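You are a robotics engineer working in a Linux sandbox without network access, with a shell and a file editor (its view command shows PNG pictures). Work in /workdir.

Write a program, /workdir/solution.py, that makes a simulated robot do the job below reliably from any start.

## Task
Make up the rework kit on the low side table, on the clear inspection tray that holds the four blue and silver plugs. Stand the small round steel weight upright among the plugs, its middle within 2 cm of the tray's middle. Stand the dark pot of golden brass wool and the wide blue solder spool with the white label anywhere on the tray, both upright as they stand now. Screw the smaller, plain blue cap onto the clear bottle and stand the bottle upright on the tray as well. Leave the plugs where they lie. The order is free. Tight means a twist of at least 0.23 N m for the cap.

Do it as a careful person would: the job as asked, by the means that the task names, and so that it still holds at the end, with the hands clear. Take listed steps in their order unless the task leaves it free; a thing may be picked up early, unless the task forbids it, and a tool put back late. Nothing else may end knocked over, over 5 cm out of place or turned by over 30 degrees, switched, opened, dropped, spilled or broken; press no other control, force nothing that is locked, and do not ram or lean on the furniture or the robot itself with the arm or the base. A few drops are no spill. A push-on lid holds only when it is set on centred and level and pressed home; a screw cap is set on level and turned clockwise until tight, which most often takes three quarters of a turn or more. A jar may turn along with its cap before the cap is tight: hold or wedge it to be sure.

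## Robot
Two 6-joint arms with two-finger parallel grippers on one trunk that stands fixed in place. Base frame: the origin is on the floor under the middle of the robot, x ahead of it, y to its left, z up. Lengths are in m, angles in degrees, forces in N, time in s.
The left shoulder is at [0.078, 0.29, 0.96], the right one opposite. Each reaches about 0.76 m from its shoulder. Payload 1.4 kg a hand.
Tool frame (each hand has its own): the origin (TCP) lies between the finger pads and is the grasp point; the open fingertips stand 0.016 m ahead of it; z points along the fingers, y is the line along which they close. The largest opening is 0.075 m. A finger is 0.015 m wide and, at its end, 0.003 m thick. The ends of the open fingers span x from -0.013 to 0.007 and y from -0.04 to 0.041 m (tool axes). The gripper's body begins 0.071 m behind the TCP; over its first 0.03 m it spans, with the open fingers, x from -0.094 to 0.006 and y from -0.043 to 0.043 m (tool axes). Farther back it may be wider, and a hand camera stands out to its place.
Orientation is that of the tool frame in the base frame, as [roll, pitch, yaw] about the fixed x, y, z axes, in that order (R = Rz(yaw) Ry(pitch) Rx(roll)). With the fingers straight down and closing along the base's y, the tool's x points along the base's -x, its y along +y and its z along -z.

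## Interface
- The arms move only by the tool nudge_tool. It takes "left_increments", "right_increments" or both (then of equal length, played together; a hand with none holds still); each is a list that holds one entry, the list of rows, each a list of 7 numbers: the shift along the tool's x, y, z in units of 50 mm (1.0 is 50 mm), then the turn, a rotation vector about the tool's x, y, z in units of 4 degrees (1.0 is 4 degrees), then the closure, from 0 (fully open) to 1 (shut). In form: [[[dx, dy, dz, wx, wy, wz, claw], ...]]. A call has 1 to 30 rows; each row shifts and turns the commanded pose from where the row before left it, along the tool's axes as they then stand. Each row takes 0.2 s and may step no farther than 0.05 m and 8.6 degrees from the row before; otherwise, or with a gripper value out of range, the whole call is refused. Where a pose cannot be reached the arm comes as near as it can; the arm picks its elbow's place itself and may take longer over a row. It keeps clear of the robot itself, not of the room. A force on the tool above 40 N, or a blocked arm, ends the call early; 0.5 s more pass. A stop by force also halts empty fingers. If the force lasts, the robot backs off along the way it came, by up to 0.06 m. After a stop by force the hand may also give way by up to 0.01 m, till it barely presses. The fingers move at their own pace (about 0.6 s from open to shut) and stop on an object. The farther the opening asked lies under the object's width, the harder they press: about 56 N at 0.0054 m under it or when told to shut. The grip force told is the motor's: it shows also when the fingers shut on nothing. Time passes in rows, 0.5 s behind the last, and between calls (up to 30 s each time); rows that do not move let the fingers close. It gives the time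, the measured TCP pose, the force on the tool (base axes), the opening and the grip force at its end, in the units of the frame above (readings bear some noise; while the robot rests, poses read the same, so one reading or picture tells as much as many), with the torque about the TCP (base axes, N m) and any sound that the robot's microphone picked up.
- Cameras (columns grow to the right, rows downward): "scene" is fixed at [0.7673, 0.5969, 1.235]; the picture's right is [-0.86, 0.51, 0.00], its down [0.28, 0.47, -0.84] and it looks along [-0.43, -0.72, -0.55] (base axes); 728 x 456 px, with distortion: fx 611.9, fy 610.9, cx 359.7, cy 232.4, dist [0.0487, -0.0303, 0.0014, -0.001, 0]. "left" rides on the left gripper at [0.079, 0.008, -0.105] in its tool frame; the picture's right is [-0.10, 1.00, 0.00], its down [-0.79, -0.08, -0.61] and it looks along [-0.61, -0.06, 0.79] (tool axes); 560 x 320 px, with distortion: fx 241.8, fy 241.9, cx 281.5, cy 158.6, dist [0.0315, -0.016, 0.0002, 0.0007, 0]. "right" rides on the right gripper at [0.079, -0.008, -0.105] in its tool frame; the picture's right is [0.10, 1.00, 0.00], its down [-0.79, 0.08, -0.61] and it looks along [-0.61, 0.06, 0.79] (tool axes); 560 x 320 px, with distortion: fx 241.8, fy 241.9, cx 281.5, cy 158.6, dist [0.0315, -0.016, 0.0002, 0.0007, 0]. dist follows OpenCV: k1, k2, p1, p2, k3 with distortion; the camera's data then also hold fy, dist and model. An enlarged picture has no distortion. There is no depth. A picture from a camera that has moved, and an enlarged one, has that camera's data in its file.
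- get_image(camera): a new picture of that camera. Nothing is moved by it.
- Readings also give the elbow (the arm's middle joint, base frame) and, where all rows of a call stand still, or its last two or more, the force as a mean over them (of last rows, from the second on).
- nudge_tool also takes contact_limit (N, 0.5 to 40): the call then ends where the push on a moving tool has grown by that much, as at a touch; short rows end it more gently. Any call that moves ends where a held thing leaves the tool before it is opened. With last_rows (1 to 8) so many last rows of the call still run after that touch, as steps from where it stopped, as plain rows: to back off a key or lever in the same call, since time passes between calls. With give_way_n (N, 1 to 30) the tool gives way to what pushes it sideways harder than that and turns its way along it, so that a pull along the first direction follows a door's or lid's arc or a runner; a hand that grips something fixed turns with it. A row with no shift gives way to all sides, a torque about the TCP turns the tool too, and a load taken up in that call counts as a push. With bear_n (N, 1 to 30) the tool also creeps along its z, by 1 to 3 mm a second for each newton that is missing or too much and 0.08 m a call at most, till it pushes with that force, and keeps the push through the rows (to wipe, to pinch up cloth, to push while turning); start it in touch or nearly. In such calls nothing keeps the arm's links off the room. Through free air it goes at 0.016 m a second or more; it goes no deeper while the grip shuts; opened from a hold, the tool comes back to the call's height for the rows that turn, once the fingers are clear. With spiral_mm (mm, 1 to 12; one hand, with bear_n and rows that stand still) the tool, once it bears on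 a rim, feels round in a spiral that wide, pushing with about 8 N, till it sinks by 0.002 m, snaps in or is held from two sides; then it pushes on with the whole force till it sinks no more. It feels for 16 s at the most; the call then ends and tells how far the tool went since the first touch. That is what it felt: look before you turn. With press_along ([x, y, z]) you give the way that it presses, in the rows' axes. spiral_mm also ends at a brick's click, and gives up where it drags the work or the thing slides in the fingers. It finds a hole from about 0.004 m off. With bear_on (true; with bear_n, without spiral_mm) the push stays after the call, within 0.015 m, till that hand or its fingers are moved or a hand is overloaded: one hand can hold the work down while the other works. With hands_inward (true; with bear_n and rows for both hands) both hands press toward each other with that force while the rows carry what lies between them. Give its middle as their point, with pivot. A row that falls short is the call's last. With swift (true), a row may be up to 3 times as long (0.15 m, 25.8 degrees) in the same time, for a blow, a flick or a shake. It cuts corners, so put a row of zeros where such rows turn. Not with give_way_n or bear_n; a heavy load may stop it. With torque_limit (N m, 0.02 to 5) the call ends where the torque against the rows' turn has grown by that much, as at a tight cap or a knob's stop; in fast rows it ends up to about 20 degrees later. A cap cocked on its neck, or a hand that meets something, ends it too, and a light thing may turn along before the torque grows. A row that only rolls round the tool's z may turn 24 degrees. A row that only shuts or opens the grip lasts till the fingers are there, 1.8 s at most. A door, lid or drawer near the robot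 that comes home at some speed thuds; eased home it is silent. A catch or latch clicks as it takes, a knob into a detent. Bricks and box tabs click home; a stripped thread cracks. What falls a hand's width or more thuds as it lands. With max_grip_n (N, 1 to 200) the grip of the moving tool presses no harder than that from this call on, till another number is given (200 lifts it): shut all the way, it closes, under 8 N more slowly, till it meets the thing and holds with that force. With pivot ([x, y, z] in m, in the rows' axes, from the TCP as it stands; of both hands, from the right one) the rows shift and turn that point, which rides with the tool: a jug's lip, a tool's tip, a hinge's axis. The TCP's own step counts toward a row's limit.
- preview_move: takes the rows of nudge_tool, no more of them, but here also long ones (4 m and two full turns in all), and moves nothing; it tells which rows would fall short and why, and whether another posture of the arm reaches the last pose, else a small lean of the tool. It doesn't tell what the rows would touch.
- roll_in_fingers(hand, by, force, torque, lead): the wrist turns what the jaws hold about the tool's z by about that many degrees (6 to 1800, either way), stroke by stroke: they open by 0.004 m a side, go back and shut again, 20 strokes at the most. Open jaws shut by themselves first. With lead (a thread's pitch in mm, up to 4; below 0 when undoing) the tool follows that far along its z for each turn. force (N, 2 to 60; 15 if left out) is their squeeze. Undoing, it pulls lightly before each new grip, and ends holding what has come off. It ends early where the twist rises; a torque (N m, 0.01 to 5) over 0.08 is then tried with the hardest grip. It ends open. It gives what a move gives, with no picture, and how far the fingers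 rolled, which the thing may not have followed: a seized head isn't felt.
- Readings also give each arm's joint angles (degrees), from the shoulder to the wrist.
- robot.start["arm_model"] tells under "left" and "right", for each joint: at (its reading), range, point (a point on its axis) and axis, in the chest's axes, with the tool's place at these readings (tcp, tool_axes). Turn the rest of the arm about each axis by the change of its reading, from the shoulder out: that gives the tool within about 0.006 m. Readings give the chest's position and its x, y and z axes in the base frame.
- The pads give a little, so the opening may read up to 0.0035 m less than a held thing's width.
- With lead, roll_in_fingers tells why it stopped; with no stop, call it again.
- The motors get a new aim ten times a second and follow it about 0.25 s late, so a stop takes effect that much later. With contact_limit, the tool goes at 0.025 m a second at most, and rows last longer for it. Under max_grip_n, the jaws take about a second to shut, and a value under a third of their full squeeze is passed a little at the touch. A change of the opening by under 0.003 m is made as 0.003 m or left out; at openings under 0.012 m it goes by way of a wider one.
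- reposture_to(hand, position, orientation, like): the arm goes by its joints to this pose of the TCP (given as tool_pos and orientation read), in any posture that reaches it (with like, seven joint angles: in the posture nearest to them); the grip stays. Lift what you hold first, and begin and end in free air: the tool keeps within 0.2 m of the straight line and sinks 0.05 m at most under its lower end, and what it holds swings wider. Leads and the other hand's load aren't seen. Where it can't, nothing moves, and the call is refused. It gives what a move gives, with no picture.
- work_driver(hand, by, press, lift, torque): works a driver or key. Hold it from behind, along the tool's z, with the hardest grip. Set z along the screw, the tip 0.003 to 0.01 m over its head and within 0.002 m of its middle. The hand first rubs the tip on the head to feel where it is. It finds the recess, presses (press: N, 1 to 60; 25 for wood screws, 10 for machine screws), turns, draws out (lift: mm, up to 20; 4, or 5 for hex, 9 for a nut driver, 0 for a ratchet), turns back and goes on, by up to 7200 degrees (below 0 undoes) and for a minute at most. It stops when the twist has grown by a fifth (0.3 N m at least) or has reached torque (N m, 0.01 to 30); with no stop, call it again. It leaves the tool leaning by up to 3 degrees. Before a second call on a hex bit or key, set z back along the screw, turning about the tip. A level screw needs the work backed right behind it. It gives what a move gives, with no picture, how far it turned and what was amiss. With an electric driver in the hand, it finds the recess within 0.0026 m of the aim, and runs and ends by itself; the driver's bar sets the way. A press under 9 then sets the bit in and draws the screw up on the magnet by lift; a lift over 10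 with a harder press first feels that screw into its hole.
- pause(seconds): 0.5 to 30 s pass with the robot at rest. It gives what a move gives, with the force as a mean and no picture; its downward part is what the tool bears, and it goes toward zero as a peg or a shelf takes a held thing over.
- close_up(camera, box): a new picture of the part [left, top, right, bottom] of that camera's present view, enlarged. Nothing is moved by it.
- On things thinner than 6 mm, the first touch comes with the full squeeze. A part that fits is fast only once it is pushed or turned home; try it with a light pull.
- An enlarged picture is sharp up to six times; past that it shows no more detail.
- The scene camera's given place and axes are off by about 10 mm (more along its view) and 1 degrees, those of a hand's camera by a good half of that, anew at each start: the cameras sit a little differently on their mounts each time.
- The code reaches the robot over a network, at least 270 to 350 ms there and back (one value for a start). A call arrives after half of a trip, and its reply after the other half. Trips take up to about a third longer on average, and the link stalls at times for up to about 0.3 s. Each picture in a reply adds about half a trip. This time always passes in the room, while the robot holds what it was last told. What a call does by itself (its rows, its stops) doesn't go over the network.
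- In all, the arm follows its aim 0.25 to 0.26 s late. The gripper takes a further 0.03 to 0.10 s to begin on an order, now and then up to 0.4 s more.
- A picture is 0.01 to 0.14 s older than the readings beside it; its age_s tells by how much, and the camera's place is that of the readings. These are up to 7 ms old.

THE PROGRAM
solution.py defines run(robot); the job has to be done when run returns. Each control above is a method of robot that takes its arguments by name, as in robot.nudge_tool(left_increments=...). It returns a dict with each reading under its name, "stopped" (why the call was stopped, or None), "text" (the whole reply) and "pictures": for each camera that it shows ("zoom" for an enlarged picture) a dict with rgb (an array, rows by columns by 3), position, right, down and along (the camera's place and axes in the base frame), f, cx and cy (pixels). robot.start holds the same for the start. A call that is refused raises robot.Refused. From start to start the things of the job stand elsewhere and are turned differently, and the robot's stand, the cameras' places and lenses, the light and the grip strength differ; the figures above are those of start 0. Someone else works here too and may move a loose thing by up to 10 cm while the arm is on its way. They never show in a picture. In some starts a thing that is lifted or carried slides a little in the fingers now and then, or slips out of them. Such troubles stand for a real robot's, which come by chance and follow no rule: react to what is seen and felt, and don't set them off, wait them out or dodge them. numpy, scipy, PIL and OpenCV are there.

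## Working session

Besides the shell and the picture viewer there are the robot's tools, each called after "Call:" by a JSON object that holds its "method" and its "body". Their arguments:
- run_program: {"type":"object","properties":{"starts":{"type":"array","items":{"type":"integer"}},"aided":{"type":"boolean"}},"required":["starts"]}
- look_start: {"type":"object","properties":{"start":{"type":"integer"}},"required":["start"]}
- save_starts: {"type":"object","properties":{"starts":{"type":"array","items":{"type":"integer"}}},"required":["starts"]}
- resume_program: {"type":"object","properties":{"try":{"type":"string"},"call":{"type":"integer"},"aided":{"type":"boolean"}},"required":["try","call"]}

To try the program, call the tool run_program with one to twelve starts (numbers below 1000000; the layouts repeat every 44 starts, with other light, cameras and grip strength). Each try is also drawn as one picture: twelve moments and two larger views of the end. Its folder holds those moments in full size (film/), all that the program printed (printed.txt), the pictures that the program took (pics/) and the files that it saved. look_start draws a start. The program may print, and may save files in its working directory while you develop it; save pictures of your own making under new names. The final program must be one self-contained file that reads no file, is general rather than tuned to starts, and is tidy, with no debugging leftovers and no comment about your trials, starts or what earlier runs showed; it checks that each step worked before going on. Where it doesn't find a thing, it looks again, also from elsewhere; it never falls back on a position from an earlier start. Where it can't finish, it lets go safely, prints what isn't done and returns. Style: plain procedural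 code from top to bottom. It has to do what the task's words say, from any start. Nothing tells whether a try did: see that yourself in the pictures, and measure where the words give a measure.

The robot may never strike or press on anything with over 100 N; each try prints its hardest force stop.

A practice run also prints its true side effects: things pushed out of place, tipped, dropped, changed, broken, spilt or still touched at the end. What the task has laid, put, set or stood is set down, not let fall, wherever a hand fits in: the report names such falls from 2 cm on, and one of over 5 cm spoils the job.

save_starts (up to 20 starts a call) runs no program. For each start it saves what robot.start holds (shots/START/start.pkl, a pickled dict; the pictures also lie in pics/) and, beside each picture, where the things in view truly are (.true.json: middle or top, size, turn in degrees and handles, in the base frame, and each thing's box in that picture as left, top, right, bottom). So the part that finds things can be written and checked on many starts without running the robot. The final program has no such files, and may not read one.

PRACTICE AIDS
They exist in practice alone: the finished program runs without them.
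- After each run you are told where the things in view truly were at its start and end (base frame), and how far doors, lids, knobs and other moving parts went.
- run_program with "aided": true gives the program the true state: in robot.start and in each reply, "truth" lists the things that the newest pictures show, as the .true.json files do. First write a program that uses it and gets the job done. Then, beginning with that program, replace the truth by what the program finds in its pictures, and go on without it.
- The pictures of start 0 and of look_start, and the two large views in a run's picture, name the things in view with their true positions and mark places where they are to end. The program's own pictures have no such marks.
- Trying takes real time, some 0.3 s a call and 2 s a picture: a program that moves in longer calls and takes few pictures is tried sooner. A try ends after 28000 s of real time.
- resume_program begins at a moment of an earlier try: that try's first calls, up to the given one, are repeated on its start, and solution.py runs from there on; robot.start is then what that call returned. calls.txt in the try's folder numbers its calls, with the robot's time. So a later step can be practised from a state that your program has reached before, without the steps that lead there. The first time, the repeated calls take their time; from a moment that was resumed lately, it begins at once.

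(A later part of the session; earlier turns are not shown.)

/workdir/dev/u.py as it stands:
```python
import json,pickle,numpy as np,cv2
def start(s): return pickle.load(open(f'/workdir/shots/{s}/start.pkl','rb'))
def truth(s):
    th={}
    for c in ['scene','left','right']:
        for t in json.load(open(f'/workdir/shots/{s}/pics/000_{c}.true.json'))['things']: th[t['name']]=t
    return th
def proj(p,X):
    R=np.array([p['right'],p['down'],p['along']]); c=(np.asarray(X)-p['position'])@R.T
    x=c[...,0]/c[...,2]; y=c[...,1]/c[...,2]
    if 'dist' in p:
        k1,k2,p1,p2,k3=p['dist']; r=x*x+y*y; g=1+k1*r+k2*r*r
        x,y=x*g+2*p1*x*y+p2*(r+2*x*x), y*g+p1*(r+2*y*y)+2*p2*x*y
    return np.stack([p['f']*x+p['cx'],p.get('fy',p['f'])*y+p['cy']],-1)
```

```bash
cd /workdir && cat src/b_vision.py
```

```text
# ----------------------------------------------------------------------------------------------
# Pictures, and the outlines that the things are expected to show in them
# ----------------------------------------------------------------------------------------------
def make_view(camera, picture):
    """An undistorted picture with its planes and with the camera's pose as read."""
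    rgb, f = picture["rgb"], picture["f"]
    covered = np.zeros(rgb.shape[:2], np.uint8)
    if "dist" in picture:
        lens = np.array([[f, 0, picture["cx"]], [0, picture["fy"], picture["cy"]], [0, 0, 1]])
        square = np.array([[f, 0, picture["cx"]], [0, f, picture["cy"]], [0, 0, 1]])
        maps = cv2.initUndistortRectifyMap(lens, np.array(picture["dist"], float), None, square,
                                           rgb.shape[1::-1], cv2.CV_32FC1)
        rgb = cv2.remap(rgb, *maps, cv2.INTER_LINEAR, borderMode=cv2.BORDER_REPLICATE)
        covered = cv2.remap(covered, *maps, cv2.INTER_NEAREST, borderValue=1)
    smooth = cv2.GaussianBlur(rgb.astype(np.float32), (0, 0), 0.7)
    smooth *= 170 / max(np.percentile(smooth.mean(2), 90), 60)
    red, green, blue = cv2.split(smooth)
    planes = cv2.merge([(red + green + blue) / 3, np.maximum(blue - np.maximum(red, green), 0),
                        np.maximum(np.minimum(red, 1.3 * green) - 1.3 * blue, 0)])
    u, _, vt = np.linalg.svd(np.array([picture["right"], picture["down"], picture["along"]]).T)
    view = {"camera": camera, "planes": planes, "border": covered, "covered": covered.copy(), "fields": {},
            "f": f, "centre": np.array([picture["cx"], picture["cy"]]),
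            "place": np.array(picture["position"], float), "axes": u @ vt}
    if camera != "scene":
        view["tool"], view["opening"] = read_pose(camera), job["reading"][camera + "_grip_width"]
    return view


def project(view, points, pose=None):
    """Pixels and depths of points in a view."""
    eye, axes = (pose or camera_pose(view))[:2]
    local = (points - eye) @ axes
    return view["f"] * local[..., :2] / np.maximum(local[..., 2:], 0.01) + view["centre"], local[..., 2]


def sample(image, pixels, outside=0.0):
    """Bilinear samples of an image at an array of pixels."""
    flat = np.ascontiguousarray(pixels, np.float32).reshape(-1, 2)
    padded = np.zeros((len(flat) // 1024 * 1024 + 1024, 2), np.float32)
    padded[:len(flat)] = flat
    values = cv2.remap(image, padded.reshape(-1, 1024, 2), None, cv2.INTER_LINEAR, borderValue=(outside,) * 4)
    return values.reshape(len(padded), -1)[:len(flat)].reshape(pixels.shape[:-1] + image.shape[2:])


def stroke(points, tangents, outward, plane, contrast, width=0.0):
    """Rows of an outline. With a width it is a light or dark line, without one a step."""
    count = np.ones((len(points), 1))
    return np.hstack([points, tangents * count, outward * count, count * [plane, contrast, width]])


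def straight(start, end, count, outward, plane, contrast, width=0.0):
    start, end = np.array(start, float), np.array(end, float)
    points = start + np.outer((np.arange(count) + 0.5) / count, end - start)
    return stroke(points, unit(end - start), np.array(outward, float), plane, contrast, width)


def ring(radius, height, count, plane, contrast, width=0.0):
    angles = np.arange(count) * 2 * np.pi / count
    return stroke(radius * level(angles) + height * UP, level(angles + np.pi / 2), level(angles),
                  plane, contrast, width)


def flanks(lower, upper, count, eye, plane, contrast):
    """The two side lines of a cone between two (radius, height) circles, seen from the eye."""
    slope = (upper[0] - lower[0]) / (upper[1] - lower[1])
    cosine = (lower[0] + slope * (eye[2] - lower[1])) / (np.hypot(eye[0], eye[1]) + 1e-9)
    sides = [level(np.arctan2(eye[1], eye[0]) + s * np.arccos(cosine)) for s in (-1, 1) if abs(cosine) < 1]
    return [straight(lower[0] * n + lower[1] * UP, upper[0] * n + upper[1] * UP, count, n, plane, contrast)
            for n in sides]


def drum_outline(drum, eye, plane, contrast, ends=(0, 1)):
    radius, heights = drum[0], drum[1:]
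    count = int(radius * 1500) + 12
    parts = []
    for end in ends:
        rows, facing = ring(radius, heights[end], count, plane, contrast), 2 * end - 1
        wall_shows = ((eye - rows[:, :3]) * rows[:, 6:9]).sum(1) > 0
        rows[:, 8] = facing
        parts.append(rows[wall_shows != (end == 1 and eye[2] > heights[1])])
    steep = np.hypot(eye[0], eye[1]) / np.linalg.norm(eye)
    count = int((heights[1] - heights[0]) * steep * count / (2 * np.pi * radius))
    return parts + (flanks((radius, heights[0]), (radius, heights[1]), count, eye, plane, contrast) if count else [])


def tray_outline():
    a, b = TRAY_HALF - 0.0025
    parts = [straight((-a, 0, TRAY_RIBS), (a, 0, TRAY_RIBS), 18, (0, 1, 0), GREY, 1, 0.004),
             straight((0, -b, TRAY_RIBS), (0, b, TRAY_RIBS), 12, (1, 0, 0), GREY, 1, 0.004)]
    for s in (-1, 1):
        parts.append(straight((-a, s * b, TRAY_RIM), (a, s * b, TRAY_RIM), 18, (0, s, 0), GREY, 1, 0.005))
        parts.append(straight((s * a, -b, TRAY_RIM), (s * a, b, TRAY_RIM), 12, (s, 0, 0), GREY, 1, 0.005))
    for x, y in PLUG_PLACES:
        parts.append(straight((x, y - 0.013, PLUG_TOP), (x, y + 0.013, PLUG_TOP), 5, (1, 0, 0), BLUE, 1, 0.007))
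        parts += [straight((x - 0.002, y + s * 0.0152, PLUG_TOP), (x + 0.002, y + s * 0.0152, PLUG_TOP), 1,
                           (0, s, 0), BLUE, 1) for s in (-1, 1)]
    return np.vstack(parts)


def machine_outline():
    half, knob = CABINET_HALF, KNOB_HEIGHT
    parts = [straight((0.012, -half, CABINET_TOP), (0.012, half, CABINET_TOP), 36, UP, GREY, 1)]
    for s in (-1, 1):
        parts += [straight((0.012, s * half, CABINET_TOP), (0.012, s * half, 0.5), 9, (0, s, 0), GREY, 1),
                  straight((0, s * 0.016, knob - 0.01), (0, s * 0.016, knob + 0.01), 6, (0, s, 0), GREY, -1),
                  straight((0, -0.01, knob + s * 0.016), (0, 0.01, knob + s * 0.016), 6, s * UP, GREY, -1)]
        parts += [straight(a + [0, s * TAPE_HALF, 0], b + [0, s * TAPE_HALF, 0], 4, (0, s, 0), GREY, 1)
                  for a, b in zip(TAPE[:-2], TAPE[1:-1])]
    return np.vstack(parts)


def finger_outline(opening):
    parts = []
    for s in (-1, 1):
        y = s * opening / 2
        parts += [straight((0.006, y + s * 0.0027, 0.012), (0.006, y + s * 0.0064, -0.01), 10, (0, s, 0), GREY, -1),
                  straight((0.006, y + s * 0.008, -0.015), (0.006, y + s * 0.0202, -0.045), 10, (0, s, 0), GREY, -1),
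                  straight((0.0045, y + s * 0.0007, 0.0157), (0.0045, y + s * 0.0017, 0.0157), 3, (0, 0, 1), GREY, -1),
                  straight((-0.0155, y, 0.006), (-0.036, y, -0.0245), 10, (0, -s, 0), GREY, -1)]
    return np.vstack(parts)


def behind_drum(points, eye, drum, margin):
    """Which points the drum hides from the eye; all in the drum's own frame."""
    ray = eye - points
    a, b = (ray[:, :2] ** 2).sum(1) + 1e-12, (points[:, :2] * ray[:, :2]).sum(1)
    square = b * b - a * ((points[:, :2] ** 2).sum(1) - (drum[0] + margin) ** 2)
    root = np.sqrt(np.maximum(square, 0))
    ends = (np.array(drum[1:])[:, None] - points[:, 2]) / np.where(ray[:, 2] == 0, 1e-9, ray[:, 2])
    enters = np.maximum.reduce([(-b - root) / a, ends.min(0), 0 * a + 1e-3])
    return (square > 0) & (enters < np.minimum.reduce([(root - b) / a, ends.max(0), 0 * a + 1]))


def opaque_drums(name):
    return {"bottle": [], "tray": [], "capped bottle": DRUMS["capped bottle"][1:2]}.get(name, DRUMS.get(name))


def placed(rows, position, axes):
    rows[:, :9] = (rows[:, :9].reshape(-1, 3) @ axes.T).reshape(-1, 9)
    rows[:, :3] += position
    return rows


def outline(name, eye, position, axes):
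    """The outline rows of a thing at this pose, as far as it doesn't hide them itself."""
    near = (eye - position) @ axes
    parts = [tray_outline()] if name == "tray" else [machine_outline()] if name == "machine" else []
    for index, plane, contrast in OUTLINES.get(name, []):
        drum = DRUMS[name][index]
        rows = np.vstack(drum_outline(drum, near, plane, contrast, (0,) if "bottle" in name and index == 0 else (0, 1)))
        for other in opaque_drums(name):
            if other != drum:
                rows = rows[~behind_drum(rows[:, :3], near, other, -0.0003)]
        parts.append(rows)
    if name == "pot":
        rows = ring(0.0232, 0.0255, 24, GOLD, 1)
        parts.append(rows[~behind_drum(rows[:, :3], near, DRUMS[name][1], 0.0)])
    if name == "bottle":
        parts += [ring(0.0169, 0.136, 48, GREY, -1, 0.0022)]
        parts += flanks((0.018, 0.115), (0.018, 0.134), 4, near, GREY, 0)
        parts += flanks((0.0308, 0.099), (0.0195, 0.111), 4, near, GREY, 0)
    return placed(np.vstack(parts), position, axes)


def unhidden(points, eye, name):
    """Which points of one thing the other things leave in sight."""
    free, rays = np.ones(len(points), bool), unit(points - eye)
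    for other in job["known"] - {name, "tray", "bottle"}:
        position, axes = place_of(other), axes_of(other)
        for drum in opaque_drums(other):
            middle = position + axes[:, 2] * drum[1] - eye
            if middle @ middle - (rays @ middle).max(initial=0) ** 2 > 0.06 ** 2:
                continue
            free &= ~behind_drum((points - position) @ axes, (eye - position) @ axes, drum, 0.002)
    return free


def in_picture(view, rows, pose):
    """Pixels, outward normals and pixels per metre across the outline, for outline rows."""
    pixels, depth = project(view, rows[:, :3], pose)
    along = project(view, rows[:, :3] + 1e-4 * rows[:, 3:6], pose)[0] - pixels
    normals = unit(along[:, ::-1] * [1, -1])
    across = ((project(view, rows[:, :3] + 1e-4 * rows[:, 6:9], pose)[0] - pixels) * normals).sum(1) / 1e-4
    return pixels, normals * np.where(across < 0, -1, 1)[:, None], abs(across), depth


def is_covered(view, pixels):
    return sample(view["covered"], pixels, 1) > 0


def cover_robot(view):
    """Marks the parts of the picture that the robot itself fills."""
    pose = camera_pose(view)
    covered = view["covered"]
    covered[:3], covered[-3:], covered[:, :3], covered[:, -3:] = 1, 1, 1, 1
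    for hand in HANDS:
        position, axes = true_pose(hand)
        if hand == view["camera"]:
            slack = 0.0015 + 2 * np.sqrt(job["cover"].diagonal()[SLOT[hand + " mount"]][:3].max())
            y = view["opening"] / 2
            blocks = [[(x, s * (y + out), z) for x, out, z in FINGER_CORNERS] for s in (-1, 1)]
            blocks.append(list(itertools.product((-0.094, 0.007), (-0.06, 0.06), (-0.057, -0.08))))
            for corners in blocks:
                hull = cv2.convexHull(project(view, position + np.array(corners) @ axes.T, pose)[0].astype(np.int32))
                cv2.fillConvexPoly(covered, hull, 1)
                cv2.polylines(covered, [hull], True, 1, int(2 * slack * view["f"] / 0.13) + 1)
        else:
            centres, radii = arm_spheres(hand, position[None], axes[None], FULL_OPENING)
            pixels, depths = project(view, centres[0], pose)
            for pixel, depth, radius in zip(pixels, depths, radii):
                if depth > 0.05:
                    cv2.circle(covered, pixel.astype(int).tolist(), int(view["f"] * (radius + 0.008) / depth), 1, -1)


# ----------------------------------------------------------------------------------------------
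# Finding things by their outlines, and refining the estimate from their edges
# ----------------------------------------------------------------------------------------------
def edge_fields(view, blur):
    """Edge directions in thousandths, widened by the blur: signed for each plane, then unsigned for grey."""
    blur = 2 ** (round(2 * np.log2(max(blur, 1.0))) / 2)
    scale = min(1.415 / blur, 1.0)
    if blur not in view["fields"]:
        planes = cv2.GaussianBlur(view["planes"], (0, 0), blur / 3)
        gx, gy = (cv2.Sobel(planes, cv2.CV_32F, a, 1 - a) * (view["covered"] == 0)[..., None] / 8 for a in (1, 0))
        x, y = gx[..., GREY], gy[..., GREY]
        gx, gy, squares = (cv2.GaussianBlur(cv2.resize(image, None, fx=scale, fy=scale, interpolation=cv2.INTER_AREA),
                                            (0, 0), blur * scale)
                           for image in (gx, gy, cv2.merge([x * x + y * y, x * x - y * y, 2 * x * y])))
        size = np.sqrt(gx ** 2 + gy ** 2 + (7 / blur) ** 2)
        fields = [-np.dstack([gx[..., k], gy[..., k]]) / size[..., k, None] for k in (GREY, BLUE, GOLD)]
        fields.append(squares[..., 1:] / (squares[..., :1] + 6.25 / blur))
        view["fields"][blur] = [np.int16(1000 * field) for field in fields]
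    return view["fields"][blur], scale


def agreement(view, rows, pixels, normals, blur):
    """How well the picture's edges run along outline rows put at these pixels (sets by rows)."""
    (fields, scale), result = edge_fields(view, blur), np.zeros(pixels.shape[:2], np.float32)
    unsigned = (rows[:, 10] == 0) | (rows[:, 11] > 0)
    doubled = np.column_stack([normals[:, 0] ** 2 - normals[:, 1] ** 2, 2 * normals[:, 0] * normals[:, 1]])
    wanted = np.float32(np.where(unsigned[:, None], doubled, normals * rows[:, 10:11]) / 1000)
    kinds = np.where(unsigned, 3, rows[:, 9])
    for kind, field in enumerate(fields):
        chosen = kinds == kind
        if chosen.any():
            values = sample(field, (pixels[:, chosen] + 0.5) * scale - 0.5)
            result[:, chosen] = values[..., 0] * wanted[chosen, 0] + values[..., 1] * wanted[chosen, 1]
    return result


def match(view, name, positions, axes=np.eye(3), step=0.0025):
    """Score and share in sight of a thing at each of these neighbouring positions."""
    pose, middle = camera_pose(view), positions.mean(0)
    rows = outline(name, pose[0], middle, axes)
    if not len(rows):
        return np.zeros((2, len(positions)))
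    free = unhidden(rows[:, :3], pose[0], name)
    if name == "machine" and (middle - pose[0]) @ axes[:, 0] < 0.05:
        free &= rows[:, 2] > CABINET_TOP + 0.01
    _, normals, _, depth = in_picture(view, rows, pose)
    pixels = project(view, rows[None, :, :3] + (positions - middle)[:, None], pose)[0]
    shows = ~is_covered(view, pixels) & free & (depth > 0.04)
    blur = 0.6 * step * view["f"] / max(np.median(depth), 0.05)
    total = (agreement(view, rows, pixels, normals, blur) * shows).sum(1)
    return total / np.maximum(shows.sum(1), 0.6 * len(rows)), shows.mean(1)


def evidence(views, name, positions, axes, step):
    """By how much the views' scores pass what chance gives, each counting as far as it has the thing in sight."""
    scores, shares = np.array([match(view, name, positions, axes, step) for view in views]).transpose(1, 0, 2)
    return (scores - CHANCE[name] * np.minimum(shares / 0.6, 1)).sum(0)


def grid(centre, reach, step):
    ticks = np.arange(-reach, reach + 1e-9, step)
    return centre + np.array([(x, y, 0) for x in ticks for y in ticks])


def resting(name, points, axes):
    """The feet of a thing, turned by these axes, where it rests with its middle over each point."""
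    radius, middle = DRUMS[name][0][0], max(drum[2] for drum in DRUMS[name]) / 2
    feet = (points - middle * axes[:, 2]) * [1, 1, 0]
    rims = np.vstack([ring(radius, height, 48, 0, 0)[:, :3] for height in (0, DRUMS[name][0][2])]) @ axes.T
    feet[:, 2] = TABLE_TOP - rims[:, 2].min()
    if "tray" in job["known"]:
        rims = rims[rims[:, 2] < rims[:, 2].min() + PLUG_TOP]
        offsets = np.float32((feet[:, None] + rims - place_of("tray")) @ axes_of("tray"))
        for x, y, a, b, top, _ in TRAY_PARTS:
            over = (abs(offsets[..., 0] - x) < a) & (abs(offsets[..., 1] - y) < b)
            feet[:, 2] = np.maximum(feet[:, 2], np.where(over, TABLE_TOP + top - rims[:, 2], 0).max(1))
    return feet


def search(views, name, centre, reach, axes, step):
    """The best evidence for a round thing at rest within reach of a centre, and its foot and axes there."""
    best = (-np.inf, centre, axes)
    tiles = int(np.ceil(reach / 0.03))
    for middle in grid(centre, reach * (1 - 1 / tiles), 2 * reach / tiles):
        feet = resting(name, grid(middle, reach / tiles, step), axes)
        feet = feet[has_room(name, feet, -0.01)]
        if len(feet):
            scores = evidence(views, name, feet, axes, step)
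            best = max(best, (scores.max(), feet[scores.argmax()], axes), key=lambda found: found[0])
    return best


def has_room(name, feet, gap):
    """Which feet leave this gap between a thing and the other round things."""
    free = np.ones(len(feet), bool)
    for other in set(standing()) - {name, "tray"}:
        free &= np.linalg.norm((feet - place_of(other))[:, :2], axis=1) > DRUMS[name][0][0] + DRUMS[other][0][0] + gap
    return free


def predict(view, names):
    """Outline rows in sight, their pixels, normals, scales and derivatives, and whose they are."""
    pose = eye, axes, twists = camera_pose(view)
    parts = []
    for index, name in enumerate(names):
        if name == "fingers":
            hand, rows = view["camera"], placed(finger_outline(view["opening"]), *true_pose(view["camera"]))
        else:
            hand, rows = job["held"].get(name), outline(name, eye, place_of(name), axes_of(name))
        rows = rows[unhidden(rows[:, :3], eye, name) & ((rows[:, :3] - eye) @ axes[:, 2] > 0.04)]
        points = rows[:, :3]
        relative = (arm_error(hand, *read_pose(hand))[2] if hand else 0) - twists
        motion = relative[:3] + np.cross(relative[3:].T, points[:, None]).transpose(0, 2, 1)
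        if name != "fingers":
            frame = frame_of(name)[1]
            spins = np.cross(frame.T, (points - place_of(name))[:, None]).transpose(0, 2, 1)
            motion[:, :, SLOT[name]] = np.concatenate([frame + 0 * spins, spins], 2)
        local, motion = (points - eye) @ axes, axes.T @ motion
        slopes = (motion[:, :2] - (local[:, :2] / local[:, 2:])[..., None] * motion[:, 2:]) * view["f"]
        parts.append((rows, *in_picture(view, rows, pose), slopes / local[:, 2, None, None], np.full(len(rows), index)))
    return [np.concatenate(column) for column in zip(*parts)]


def align(view, names, rounds=5):
    """Moves the estimate, within its covariance, to where the outlines best meet the picture."""
    start, root = job["state"].copy(), np.linalg.cholesky(job["cover"])
    random, best = np.random.default_rng(0), np.zeros(STATE_SIZE)
    for narrowing in 0.45 ** np.arange(rounds):
        rows, pixels, normals, _, _, slopes, owner = predict(view, names)
        if not len(rows):
            break
        shifts = slopes.reshape(-1, STATE_SIZE) @ root
        _, sizes, ways = np.linalg.svd(shifts / np.sqrt(len(rows)), full_matrices=False)
        if sizes[0] * narrowing < 0.7:
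            break
        ways = ways[:10]
        draws = 1.3 * narrowing * random.standard_normal((4000 if sizes[0] * narrowing > 5 else 800, len(ways))) @ ways
        draws[0] = 0
        moved = np.float32(pixels) + (np.float32(draws) @ np.float32(shifts.T)).reshape(len(draws), -1, 2)
        fits = agreement(view, rows, moved, normals, min(sizes[0] * narrowing / 4, 4))
        if "fingers" not in names:
            fits *= ~is_covered(view, moved)
        scores = (fits * np.where(rows[:, 9] == GREY, 0.5, 1.0)).sum(1) - 0.7 * ((best + draws) ** 2).sum(1)
        best = best + draws[scores.argmax()]
        job["state"] = start + root @ best


def edge_offsets(view, rows, pixels, normals, scale, reach):
    """How far outward of each outline row the picture's edge lies, and whether there is one."""
    ticks = np.arange(-reach - 0.5, reach + 0.6, 0.5)
    is_line = rows[:, 11:] > 0
    gap = np.where(is_line, rows[:, 11:] * scale[:, None] / 2 + 1.2, 1.0)
    each = np.arange(len(rows))
    inner, middle, outer = (sample(view["planes"], pixels[:, None] + (ticks + k * gap)[..., None] * normals[:, None])
                            [each, :, rows[:, 9].astype(int)] for k in (-1, 0, 1))
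    response = np.where(is_line, middle - (inner + outer) / 2, inner - outer)
    response = np.where(rows[:, 10:11] == 0, abs(response), response * rows[:, 10:11])
    peak = np.argmax((response * np.exp(-0.5 * (ticks / reach) ** 2))[:, 1:-1], 1) + 1
    before, top, after = (response[each, peak + k] for k in (-1, 0, 1))
    offsets = ticks[peak] + 0.25 * np.clip((before - after) / np.minimum(before - 2 * top + after, -1e-6), -3, 3)
    return offsets, top > 5


def refine(view, names, start):
    """One update of the estimate and its covariance from the edges of the named things."""
    prior = np.linalg.inv(job["cover"])
    extra = 3 * len(names)
    for share in (1.0, 0.7, 0.5, 0.35, 0.25):
        rows, pixels, normals, scale, depth, slopes, owner = predict(view, names)
        if not len(rows):
            return
        per_mm = view["f"] / np.median(depth) / 1000
        reach = max(share * max(4 * per_mm, 4), 2)
        offsets, usable = edge_offsets(view, rows, pixels, normals, scale, reach)
        is_finger = np.array(names)[owner] == "fingers"
        usable &= is_finger | ~is_covered(view, pixels)
        # Each thing's outline may also lie a little wide or to one side in this one picture.
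        bias = np.zeros((len(rows), len(names), 3))
        bias[np.arange(len(rows)), owner] = np.column_stack([rows[:, 11] == 0, normals])
        bias *= (0.25 + 0.0002 * view["f"] / depth)[:, None, None]
        design = np.hstack([(slopes * normals[..., None]).sum(1), bias.reshape(len(rows), -1)])
        noise = (0.6 + 0.0004 * view["f"] / depth) * np.where((rows[:, 10] == 0) | (rows[:, 11] > 0.003), 2.5, 1)
        known = np.block([[prior, np.zeros((STATE_SIZE, extra))], [np.zeros((extra, STATE_SIZE)), np.eye(extra)]])
        pull, step = known @ np.r_[start - job["state"], np.zeros(extra)], np.zeros(STATE_SIZE + extra)
        for slack in reach * np.array([1.0, 0.6, 0.4, 0.3]):
            misfit = (offsets - design @ step) / np.maximum(slack, noise)
            weighted = design.T * (usable / (1 + misfit ** 2) ** 2 / noise ** 2)
            step = np.linalg.solve(weighted @ design + known, weighted @ offsets + pull)
        job["state"] = job["state"] + step[:STATE_SIZE]
    cover = np.linalg.inv(weighted @ design + known)[:STATE_SIZE, :STATE_SIZE]
    job["cover"] = (cover + cover.T) / 2
```

```bash
cd /workdir && ls dev runs && cat dev/build.sh dev/dbg.py dev/x11.py dev/p1.py dev/rr.py dev/rr2.py
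```

```text
dev:
build.sh
cal1.pkl
cal1.py
cal2.py
dbg.py
fing.py
fit0.py
g1.py
g2.py
kin.py
load.py
log.sh
m1.pkl
m1.py
m10.py
m11.py
m12.py
m13.py
m2.py
m3.py
m4.py
m5.py
m6.py
m7.py
m8.py
m9.py
mem.py
p1.py
p2.py
p3.py
p4.py
p5.py
p6.py
p7.py
pl.py
play.py
prof.py
rr.py
rr2.py
rv.py
snap.py
t1.py
t2.py
t3.py
t4.py
u.py
w1.py
w2.py
w3.py
x1.py
x10.py
x11.py
x2.py
x3.py
x4.py
x5.py
x6.py
x7.py
x8.py
x9.py

runs:
004_start0
005_start0
005_start19
005_start36
005_start9
006_start19
007_start19
007_start4
008_start0
009_start0
010_start0
011_start0
012_start6
013_start0
013_start16
013_start18
013_start3
013_start35
013_start36
013_start5
013_start6
014_start1
014_start14
014_start36
015_start36
016_start1
017_start0
018_start0
019_start0
020_start0
021_start0
022_start0
022_start5
023_start1
023_start15
023_start16
023_start19
023_start20
023_start24
023_start3
023_start30
023_start32
023_start37
023_start4
023_start6
024_start30
025_start30
026_start14
026_start17
026_start2
026_start21
026_start25
026_start27
026_start29
026_start31
026_start33
026_start4
026_start43
026_start9
027_start15
027_start38
028_start15
028_start16
028_start30
028_start4
029_start4
#!/bin/bash
cd /workdir; cat src/[a-z]_*.py dev/dbg.py "$@" > solution.py
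if [ -n "$SNAP" ]; then python - <<P >> solution.py
import base64,zlib
print('def restore(robot):\n    import base64,zlib\n    begin(robot); job.update(pickle.loads(zlib.decompress(base64.b64decode(%r))))'%base64.b64encode(zlib.compress(open('$SNAP','rb').read())))
P
fi
python -c "import ast;ast.parse(open('solution.py').read())"; wc -l solution.py


# ---- development only ----
import pickle, time
np.set_printoptions(linewidth=200, suppress=True, precision=1)
NM={'test weight':'weight','brass wool pot':'pot','solder spool':'spool','brine bottle':'bottle','cap':'cap','parts tray':'tray','inspection machine take-up spool':'reel'}
LOG=[]; TRUTH={}
class Spy:
    def __init__(self, robot):
        self.robot=robot; self.start=robot.start; self.Refused=robot.Refused; self.n=0; self.note(robot.start)
    def note(self, r):
        for t in r.get('truth') or []:
            if t['name'] in NM: TRUTH[NM[t['name']]]=dict(t,n=self.n)
    def __getattr__(self, name):
        def f(**k):
            r=getattr(self.robot,name)(**k); self.n+=1; self.note(r)
            if name=='close_up': self.pic=r['pictures']['zoom']
            if r.get('stopped') and 'torque grew' not in r['stopped']: print('#%d STOP'%self.n,r['stopped'])
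            if name!='close_up' and ('heard' in r['text'] or 'sound' in r['text']): print('#%d'%self.n,[l for l in r['text'].split('\n') if 'heard' in l or 'sound' in l])
            return r
        return f
def foot(name):
    t=TRUTH[name]; return np.array(t['centre'][:2]+[t['centre'][2]-t['size'][2]/2])
def errs():
    return ' '.join('%s%s'%(n[:3],((place_of(n)-foot(n.split()[-1]))*1e3).round().astype(int)) for n in THINGS if n in job['known'] and n.split()[-1] in TRUTH)
def tell(*names):
    for n in names:
        t=TRUTH[n]; print('   true',n,t['centre'],'yaw',t.get('yaw'),'tilt',t.get('tilt'),'age',job['robot'].n-t['n'])
def state(hand,tag=''):
    r=job['reading']; p,R=true_pose(hand)
    print('#%d'%job['robot'].n,tag,hand,'tcp',p*1e3,'F',r[hand+'_contact_force'],'M',r[hand+'_moment'],'w',r[hand+'_grip_width'],r[hand+'_grasp_force'])
def trace(tag,hand,name):
    ref='bottle' if name=='cap' and 'bottle' in job['known'] else 'tray'
    print('#%d'%job['robot'].n,tag,name,'est',(place_of(name)-place_of(ref))*1e3, 'true',(foot(name.split()[-1])-foot(ref))*1e3 if TRUTH else '','F',job['reading'][hand+'_contact_force'])
def keep(view,names=None,tag=''):
    return
    im=np.clip(view['colour'],0,255).astype(np.uint8); im[view['covered']>0]//=2
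    rows,pixels,normals,scale,depth,slopes,owner=predict(view,names or list(job['known']))
    for q in pixels: cv2.circle(im,np.round(q).astype(int).tolist(),1,(255,0,0),-1)
    cv2.imwrite('k%03d_%s%s.jpg'%(job['robot'].n,view['camera'],tag),im[:,:,::-1])
def traced(name,show=None):
    f=globals()[name]
    def g(*a,**k):
        n=job['robot'].n; t=time.process_time(); r=f(*a,**k)
        print('#%d-%d %s(%s) -> %s %.0fs %s'%(n,job['robot'].n,name,' '.join(str(x) if isinstance(x,str) else str(x*[1e3,1e3,1e3,1,1]//1) for x in a if isinstance(x,str) or getattr(x,'shape',0)==(5,)),show(r) if show else r,time.process_time()-t,errs() if name in('review','survey') else ''))
        return r
    globals()[name]=g
traced('review',lambda r:'%s %s'%(r[1],' '.join(c[0]+':'+''.join(sorted(n[0] if n!='capped bottle' else 'B' for n in s)) for c,s in r[0].items())))
for _n in('survey','take_up','set_down','go_in','seat_cap','travel','do_step','tighten','find_lost'): traced(_n)
traced('come_over',lambda r:None if r is None else r*1e3)
traced('plan_carry',lambda r:None if r is None else '%s %s %s'%(r[0],r[1]*[1e3,1e3,1e3,1,1]//1,r[2]))
traced('search_machine',lambda r:'%.2f %s'%(r,(job['machine'][0]+job['machine'][1]@REEL)*1e3))
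_fd=feel_down
def feel_down(hand,way,depth):
    r=_fd(hand,way,depth)
    for n in load_of(hand): trace('touch %.1f %.1f'%(r[0]*1e3,r[1]*1e3),hand,n)
    return r
_mv=move
def move(hand,ways,*a,**k):
    r=_mv(hand,ways,*a,**k)
    if all(job['claw'][h]==1 for h in HANDS): print('#%d   turned %.0f twist %.2f %.2f'%(job['robot'].n,job['turned'],job['reading'][hand+'_moment'][2],job['reading'][other_hand(hand)+'_moment'][2]),bool(r))
    return r
_sn=search_near
def search_near(views,name,centre,reach):
    t=time.process_time(); r=_sn(views,name,centre,reach)
    print('#%d search %s %d views reach %.2f -> %.2f %s lean %.0f'%(job['robot'].n,name,len(views),reach,r[0],r[1]*1e3,np.degrees(np.arccos(min(1,r[2][2,2])))),'%.0fs'%(time.process_time()-t)); return r
def begin(robot):
    job.clear(); job.update({'failed grips':{}},vacated=[],tight=False,turned=0.0,robot=Spy(robot),reading=robot.start,lean={h:np.zeros(6) for h in HANDS},claw={h:0.0 for h in HANDS},random=np.random.default_rng(0)); reset_estimate()
def snapshot(tag):
    pickle.dump({k:v for k,v in job.items() if k not in('robot','reading')},open(tag+'.pkl','wb'))
_run=run
def run(robot):
    try: _run(Spy(robot))
    finally: snapshot('end')
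_survey=survey
def survey(start):
    _survey(start); snapshot('survey')
_ts=take_stock
def take_stock():
    _ts(); pickle.dump({k:v for k,v in job.items() if k not in('robot','reading')},open('s%d.pkl'%job['robot'].n,'wb'))
_take=take
def take(*a,**k):
    v=_take(*a,**k); v['n']=job['robot'].n; p=dict(job['robot'].pic); p['rgb']=cv2.imencode('.jpg',p['rgb'],[cv2.IMWRITE_JPEG_QUALITY,95])[1]; v['raw']=p; return v
_absorb=absorb
VIEWS=open('views.pkl','wb'); SC=open('scores.txt','w')
def absorb(view):
    before=pickle.dumps({k:v for k,v in job.items() if k not in('robot','reading')})
    r=_absorb(view)
    if 'raw' in view:
        pickle.dump(dict(n=view['n'],camera=view['camera'],pic=view.pop('raw'),job=before,after=job['state'],reading={k:v for k,v in job['reading'].items() if k not in('pictures','text')},truth=dict(TRUTH)),VIEWS); VIEWS.flush()
        SC.write('%d %s %s\n'%(view['n'],view['camera'],' '.join('%s%s:%.2f/%.1f'%('+' if n in r else '-',n.replace('capped ','C')[:3],*where_seen(view,n)[:2]) for n in THINGS if n in job['known']))); SC.flush()
    return r
_print=print; LOGF=open('log.txt','w')
def print(*a,**k):
    _print(*a,file=LOGF,flush=True)
    if not str(a[0]).startswith(('#',' ')) or 'STOP' in str(a[0]): _print(*a)
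def run(robot):
    restore(robot); w=way_of(*true_pose('left'))
    rows=rows_between(read_pose('left'),motor_pose('left',*pose_of(np.array([.439,-.123,.783,-6,80]))),0.,.012)
    print(robot.preview_move(left_increments=[rows])['text'][:900])
    r=order('nudge_tool',left_increments=[rows]); print(r['text'][:1500]); print([k for k in r])
    job['robot'].close_up(camera='scene',box=[0,0,728,456])
# whole job on an ideal robot, without pictures
import load
from pl import *
G=load.__dict__
OUT=[]; ST={}
def setpose(h,p,R): job['reading'][h+'_tool_pos']=p; job['reading'][h+'_orientation']=Rotation.from_matrix(R).as_euler('xyz',degrees=True)
def gap(hand,way,opening,ignore):
    p,R=pose_of(way[None]); c,r=arm_spheres(hand,p,R,opening); c=c[0]; best=(1,'')
    for i,(middle,frame,half,margin,rnd) in enumerate(obstacles(ignore)):
        over=abs((c-middle)@frame)
        over=(np.column_stack([np.hypot(over[:,0],over[:,1]),over[:,2]])-half[1:]) if rnd else over-half
        g=(np.linalg.norm(np.maximum(over,0),axis=1)+np.minimum(over.max(1),0)-r)/margin
        if g.min()<best[0]: best=(g.min(),'m%d/s%d'%(margin*1e3,g.argmin()-len(r)))
    return best
def order(control,**a):
    rd=job['reading']; rd['stopped']=None; ST['calls']+=1
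    for h in HANDS:
        if h+'_increments' in a:
            p,R=read_pose(h)
            for row in a[h+'_increments'][0]:
                assert np.linalg.norm(row[:3])<=1 and np.linalg.norm(row[3:6])*4<=8.6,row
                p=p+R@np.array(row[:3])*.05; R=R@turn(np.radians(4*np.array(row[3:6]))); ST['rows']+=1
                near=[n for n in standing() if n!='tray' and np.linalg.norm((place_of(n)-p)[:2])<.06 and p[2]-place_of(n)[2]<DRUMS[n][0][2]+.08]
                g=gap(h,way_of(p,R),rd[h+'_grip_width'],[min(near,key=lambda n:np.linalg.norm((place_of(n)-p)[:2]))] if near and not ST['travel'] else [])
                if p[2]>.69 and not ST.get('fd'): ST['gap']=min(ST['gap'],g)
            setpose(h,p,R); w=.075*(1-row[6])
            if row[6]==1:
                n=(load_of(h) or [min((n for n in standing() if n!='tray'),key=lambda n:np.linalg.norm(place_of(n)+axes_of(n)[:,2]*GRIPS[n][0]-p)*(.2 if n=='capped bottle' else 1))])[0]
                w=.068 if n=='capped bottle' and p[2]<.76 and lean_of(n)<9 else GRIPS[n][1]
            rd[h+'_grip_width']=w
    return rd
G['order']=order; G['LOST_MOTION']=np.zeros(6)
G['absorb']=lambda v:set(job['known']); G['take']=lambda *a,**k:None; G['take_all']=lambda *a,**k:[]
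G['review']=lambda:({c:set(job['known']) for c in CAMERAS},True)
def tc(capper,holder,first,last):
    OUT.append('H%s h%d/%d %d..%d t%d'%(capper[0],way_of(*true_pose(holder))[4],(true_pose(holder)[0][2]-.66)*1e3,first[3]-bearing(capper,first+np.r_[place_of('capped bottle'),0,0]),last[3]-bearing(capper,first+np.r_[place_of('capped bottle'),0,0]),first[4])); return True
G['turn_cap']=tc
def wrap(name,post):
    f=G[name]
    def g(*a,**k):
        if name=='travel': ST['travel']=True
        if name in('feel_down','let_go'): ST['fd']=True
        r=f(*a,**k); ST['travel']=False; ST['fd']=False; s=post(r,*a)
        if s: OUT.append(s)
        return r
    G[name]=g
wrap('travel',lambda r,h,w:'' if r else 'NR(%s)'%h[0])
wrap('plan_carry',lambda r,n,*a:'%s:NONE'%n if r is None else '%s%s:%s%d'%(n[:2] if n!='capped bottle' else 'CB','' if r[2] is None else '*',r[0][0],r[1][4]))
wrap('come_over',lambda r,*a:'NOVER' if r is None else 'side' if r[1]>0 else '')
wrap('bring_over',lambda r,*a:'NOSET' if r is None else 'lean%d'%r[1] if r[1] else '')
wrap('capping_spots',lambda r,n,least:'[%.1f:%d]'%(least-.4,len(r[0])))
def ds(r,step):
    g=ST['gap']; ST['gap']=(1,''); return ('' if r else 'FAIL')+('(%.1f %s)'%g if g[0]<.9 else '')+'|'
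wrap('do_step',ds); wrap('feel_down',lambda *a:''); wrap('let_go',lambda *a:'')
def prepare(s):
    T=setup(s); job['state'][[i for h in HANDS for i in range(STATE_SIZE)[SLOT[h+' sag']]]]=0; OUT.clear(); ST.update(calls=0,rows=0,gap=(1,''),travel=False)
    for h in HANDS:
        w=way_of(*true_pose(h)); setpose(h,*pose_of(np.r_[w[:3]-.03*UP,-20 if h=='left' else -5,30]))
    for h in HANDS: park(h)
    return T
if __name__=='__main__':
  for s in (range(int(sys.argv[1]),44,2) if len(sys.argv)==2 else map(int,sys.argv[2:])):
    t=time.time(); prepare(s); work()
    print(s,' '.join(OUT),steps_left() or '','%d/%d %.0fs'%(ST['calls'],ST['rows'],time.time()-t),flush=True)
from rv import *
want=list(map(int,sys.argv[2:]))
for rec in records(sys.argv[1]):
    if rec['n'] in want:
        r=rec['reading']; job.clear(); job.update(pickle.loads(rec['job']),reading=r)
        for h in HANDS: print(rec['n'],h,'J',r[h+'_joint angles'],'ik',posture(h,*read_pose(h))[0].round(0),'way',(way_of(*true_pose(h))*[1e3,1e3,1e3,1,1]).round(0),'F',r[h+'_contact_force'],'el',r[h+'_elbow'])
from rv import *
want=list(map(int,sys.argv[2:]))
for rec in records(sys.argv[1]):
    if rec['n'] in want:
        r=rec['reading']; job.clear(); job.update(pickle.loads(rec['job']),reading=r)
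        for f in (true_pose,read_pose):
            S=[arm_spheres(h,f(h)[0][None],f(h)[1][None],r[h+'_grip_width']) for h in HANDS]
            d=np.linalg.norm(S[0][0][0][:,None]-S[1][0][0],axis=2)-S[0][1][:,None]-S[1][1]
            i,j=np.unravel_index(d.argmin(),d.shape); print(rec['n'],f.__name__,'gap %.0f'%(d.min()*1e3),i-92,j-92,S[0][0][0][i],S[1][0][0][j])
        print([k for k in r if 'reach' in k])
```

```bash
cd /workdir && cp -r src bak/src_2215 && cat runs/029_start4/printed.txt | head -40; cat dev/pl.py dev/load.py dev/rv.py; grep -n "STOP\|FAIL\|False\|None" runs/028_start4/log.txt | head -40
```

```text
left hand would fall short: row 1, 2, 3, 4, 5 (row 1: the arm would meet the other arm; short by 0.01 m and 1.0 degrees; no clear posture reaches the last pose from here; it does with the tool turned by [-2.0, -1.0, -15.0] degrees about the base axes)
time: 299.3
left_tool_pos: [0.4494, -0.124, 0.8452]
left_orientation: [-164.2, 78.0, -172.3]
left_contact_force: [-1.4, 3.5, 2.1]
left_moment: [0.05, 0.1, -0.06]
left_grip_width: 0.075
left_grasp_force: 0.1
left_joint angles: [59.2, 50.1, 0.0, 100.9, -43.1, 139.4, 17.1]
left_elbow: [0.174, 0.1089, 1.1292]
left hand out of reach, approached as far as the arm can: row 1 (row 1: the arm would meet the other arm; short by 0.011 m and 1.0 degrees)
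right_tool_pos: [0.2418, -0.2023, 0.8997]
right_orientation: [178.6, 21.4, -151.4]
right_contact_force: [2.4, -0.1, 0.6]
right_moment: [0.02, -0.05, -0.02]
right_grip_width: 0.0746
right_grasp_force: 0.1
right_joint angles: [26.9, -23.3, 0.0, 141.6, 40.4, 88.0, -1.5]
right_elbow: [-0.015, -0.3381, 1.2021]
left joints allow a turn about the tool's z of: [0.0, -100.0]
chest position: [-0.0, -0.0, 0.9601]
chest axes: [[1.0, 0.0, 0.0], [0.0, 1.0, 0.0], [0.0, 0.0, 1.0]]
['stopped', 'text', 'time', 'left_tool_pos', 'left_orientation', 'left_contact_force', 'left_moment', 'left_grip_width', 'left_grasp_force', 'left_joint angles', 'left_elbow', 'left hand out of reach, approached as far as the arm can', 'right_tool_pos', 'right_orientation', 'right_contact_force', 'right_moment', 'right_grip_width', 'right_grasp_force', 'right_joint angles', 'right_elbow', "left joints allow a turn about the tool's z of", 'chest position', 'chest axes', 'truth', 'pictures']
from load import *
D={d['s']:d['M'] for d in pickle.load(open('/workdir/dev/m1.pkl','rb'))}
REELS={1:(731,81),2:(738,77),4:(735,180),9:(591,34),14:(741,82),15:(688,117),17:(688,231),19:(630,84),20:(518,147),21:(636,82),25:(786,133),27:(785,128),29:(738,82),30:(683,85),31:(735,78),32:(676,22),33:(643,78),37:(787,127),43:(788,133),23:(537,85),28:(537,85)}
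def setup(s):
    d=start(s); T=tw(truth(s)); fresh({k:v for k,v in d.items() if k!='pictures'})
    for n,(p,yaw) in T.items(): put(n,p,turn(UP*np.radians(yaw)) if n=='tray' else np.eye(3))
    job['vacated']=[]
    R=turn(UP*(np.radians(T['cap'][1])+np.pi)); reel=D[s][0] if D[s] else np.r_[REELS[s],0]/1e3
    job['machine']=(reel-R@(REEL*[1,1,0]),R); return T
def why(hand,way,opening,ignore=()):
    p,R=pose_of(way[None]); a=posture(hand,p,R)[0][0]
    j=(np.minimum(a-JOINT_RANGES[0],JOINT_RANGES[1]-a)/JOINT_MARGINS); best=(j.min(),'J%d'%(j.argmin()+1))
    c,r=arm_spheres(hand,p,R,opening); c=c[0]
    for i,(middle,frame,half,margin,rnd) in enumerate(obstacles(ignore)):
        over=abs((c-middle)@frame)
        over=(np.column_stack([np.hypot(over[:,0],over[:,1]),over[:,2]])-half[1:]) if rnd else over-half
        g=np.linalg.norm(np.maximum(over,0),axis=1)+np.minimum(over.max(1),0)-r
        if g.min()/margin<best[0]: best=(g.min()/margin,'o%d/s%d'%(i,g.argmin()-len(r)))
    return '%.1f:%s'%best
import glob,types,sys,pickle,json,numpy as np,cv2,time
np.set_printoptions(linewidth=200,suppress=True,precision=2)
src=''.join(open(f).read() for f in sorted(glob.glob('/workdir/src/[a-z]_*.py')))
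open('/tmp/all.py','w').write(src)
exec(compile(src,'/tmp/all.py','exec'))
from u import start,truth
NM={'test weight':'weight','brass wool pot':'pot','solder spool':'spool','brine bottle':'bottle','cap':'cap','parts tray':'tray'}
_mv=make_view
def make_view(camera,picture):
    v=_mv(camera,picture); rgb=picture['rgb']
    if 'dist' in picture:
        f=picture['f']; rgb=cv2.undistort(rgb,np.array([[f,0,picture['cx']],[0,picture['fy'],picture['cy']],[0,0,1]]),np.array(picture['dist'],float),None,np.array([[f,0,picture['cx']],[0,f,picture['cy']],[0,0,1]]))
    v['colour']=rgb*(170/max(np.percentile(rgb.mean(2),90),60)); return v
def tw(tr):
    tr=tr.values() if isinstance(tr,dict) else tr
    return {NM[t['name']]:(np.array(t['centre'][:2]+[t['foot_top_z'][0]]),t['yaw']) for t in tr if t['name'] in NM}
def fresh(reading):
    job.clear(); job.update(reading=reading,vacated=[],tight=False,turned=0.0,lean={h:np.zeros(6) for h in HANDS},claw=dict.fromkeys(HANDS,0.0)); job['failed grips']={}; job['random']=np.random.default_rng(0); reset_estimate()
def draw(view,names,k=1):
    im=np.clip(view['colour'],0,255).astype(np.uint8); im[view['covered']>0]//=2; im[view['covered']>0,0]+=30
    im=cv2.resize(im,None,fx=k,fy=k,interpolation=cv2.INTER_CUBIC)
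    if not names: return im
    rows,pixels,normals,scale,depth,slopes,owner=predict(view,names)
    if not len(rows): return im
    off,ok=edge_offsets(view,rows,pixels,normals,scale,2)
    for q,o,g in zip(pixels,off,ok): cv2.circle(im,np.round((q+.5)*k-.5).astype(int).tolist(),1,(0,255,0) if abs(o)<1.2 and g else (255,0,0),-1)
    return im
def sheet(ims,cols,path='/tmp/a.png',k=1):
    h=max(i.shape[0] for i in ims); w=max(i.shape[1] for i in ims); W=np.zeros((h*((len(ims)+cols-1)//cols),w*cols,3),np.uint8)
    for j,i in enumerate(ims): W[j//cols*h:j//cols*h+i.shape[0],j%cols*w:j%cols*w+i.shape[1]]=i
    cv2.imwrite(path,cv2.resize(W,None,fx=k,fy=k,interpolation=cv2.INTER_AREA)[:,:,::-1])
from load import *
def records(run):
    f=open('/workdir/runs/%s/views.pkl'%run,'rb')
    while True:
        try: yield pickle.load(f)
        except EOFError: return
def view_of(rec,after=False):
    job.clear(); job.update(pickle.loads(rec['job']),reading=rec['reading'])
    if after: job['state']=rec['after']
    p=dict(rec['pic']); p['rgb']=cv2.imdecode(p['rgb'],1); v=make_view(rec['camera'],p); return v
if __name__=='__main__':
    ims=[]; want=list(map(int,sys.argv[2:]))
    for rec in records(sys.argv[1]):
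        if rec['n'] in want:
            v=view_of(rec,True); cover_robot(v); im=draw(v,[n for n in THINGS if n in job['known']]); im=cv2.resize(im,(560,320)); cv2.putText(im,'%d %s'%(rec['n'],rec['camera']),(5,20),0,.6,(255,255,0),2); ims.append(im)
    sheet(ims,2)
12:#0-9 survey() -> None 30s cap[-2 12  0] spo[-5 16  0] pot[-8 15  0] wei[-7 12  0] bot[ 3 11  0] tra[-5 21  0]
13:#9-9 plan_carry(weight) -> right [433. 142. 682.  49.  56.] None 2s 
19:#24-24 set_down(right weight tray) -> False 0s 
20:#9-24 do_step(weight) -> False 3s 
32:#48-48 plan_carry(weight) -> None 2s 
33:#48-48 do_step(weight) -> False 2s 
36:#51-51 plan_carry(pot) -> right [511. 160. 682.  57.  40.] None 0s 
51:#86-86 plan_carry(spool) -> left [540.  72. 692. -14.  46.] None 0s 
66:#121-121 plan_carry(cap) -> right [449.  12. 681. -22.   0.] None 0s 
86:#165-174 go_in(left capped bottle [-4.  0. 82. -6. 80.]) -> False 1s 
87:#159-176 tighten() -> False 2s 
88:#159-176 do_step(cap) -> False 3s 
97:#187-196 go_in(left capped bottle [-4.  0. 82. -6. 80.]) -> False 0s 
98:#181-198 tighten() -> False 2s 
99:#181-198 do_step(cap) -> False 3s 
103:#203-203 plan_carry(weight) -> left [441. 142. 682. -23.  56.] None 0s 
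130:#255-264 go_in(left capped bottle [-4.  0. 82. -6. 80.]) -> False 1s 
131:#249-266 tighten() -> False 3s 
132:#249-266 do_step(cap) -> False 3s 
142:#277-286 go_in(left capped bottle [-4.  0. 82. -6. 80.]) -> False 1s 
143:#271-288 tighten() -> False 2s 
144:#271-288 do_step(cap) -> False 2s 
154:#299-308 go_in(left capped bottle [-4.  0. 82. -6. 80.]) -> False 1s 
155:#293-310 tighten() -> False 2s 
156:#293-310 do_step(cap) -> False 3s 
166:#321-330 go_in(left capped bottle [-4.  0. 82. -6. 80.]) -> False 1s 
167:#315-332 tighten() -> False 2s 
168:#315-332 do_step(cap) -> False 3s 
179:#343-352 go_in(left capped bottle [-4.  0. 82. -6. 80.]) -> False 1s 
180:#337-354 tighten() -> False 3s 
181:#337-354 do_step(cap) -> False 3s 
```

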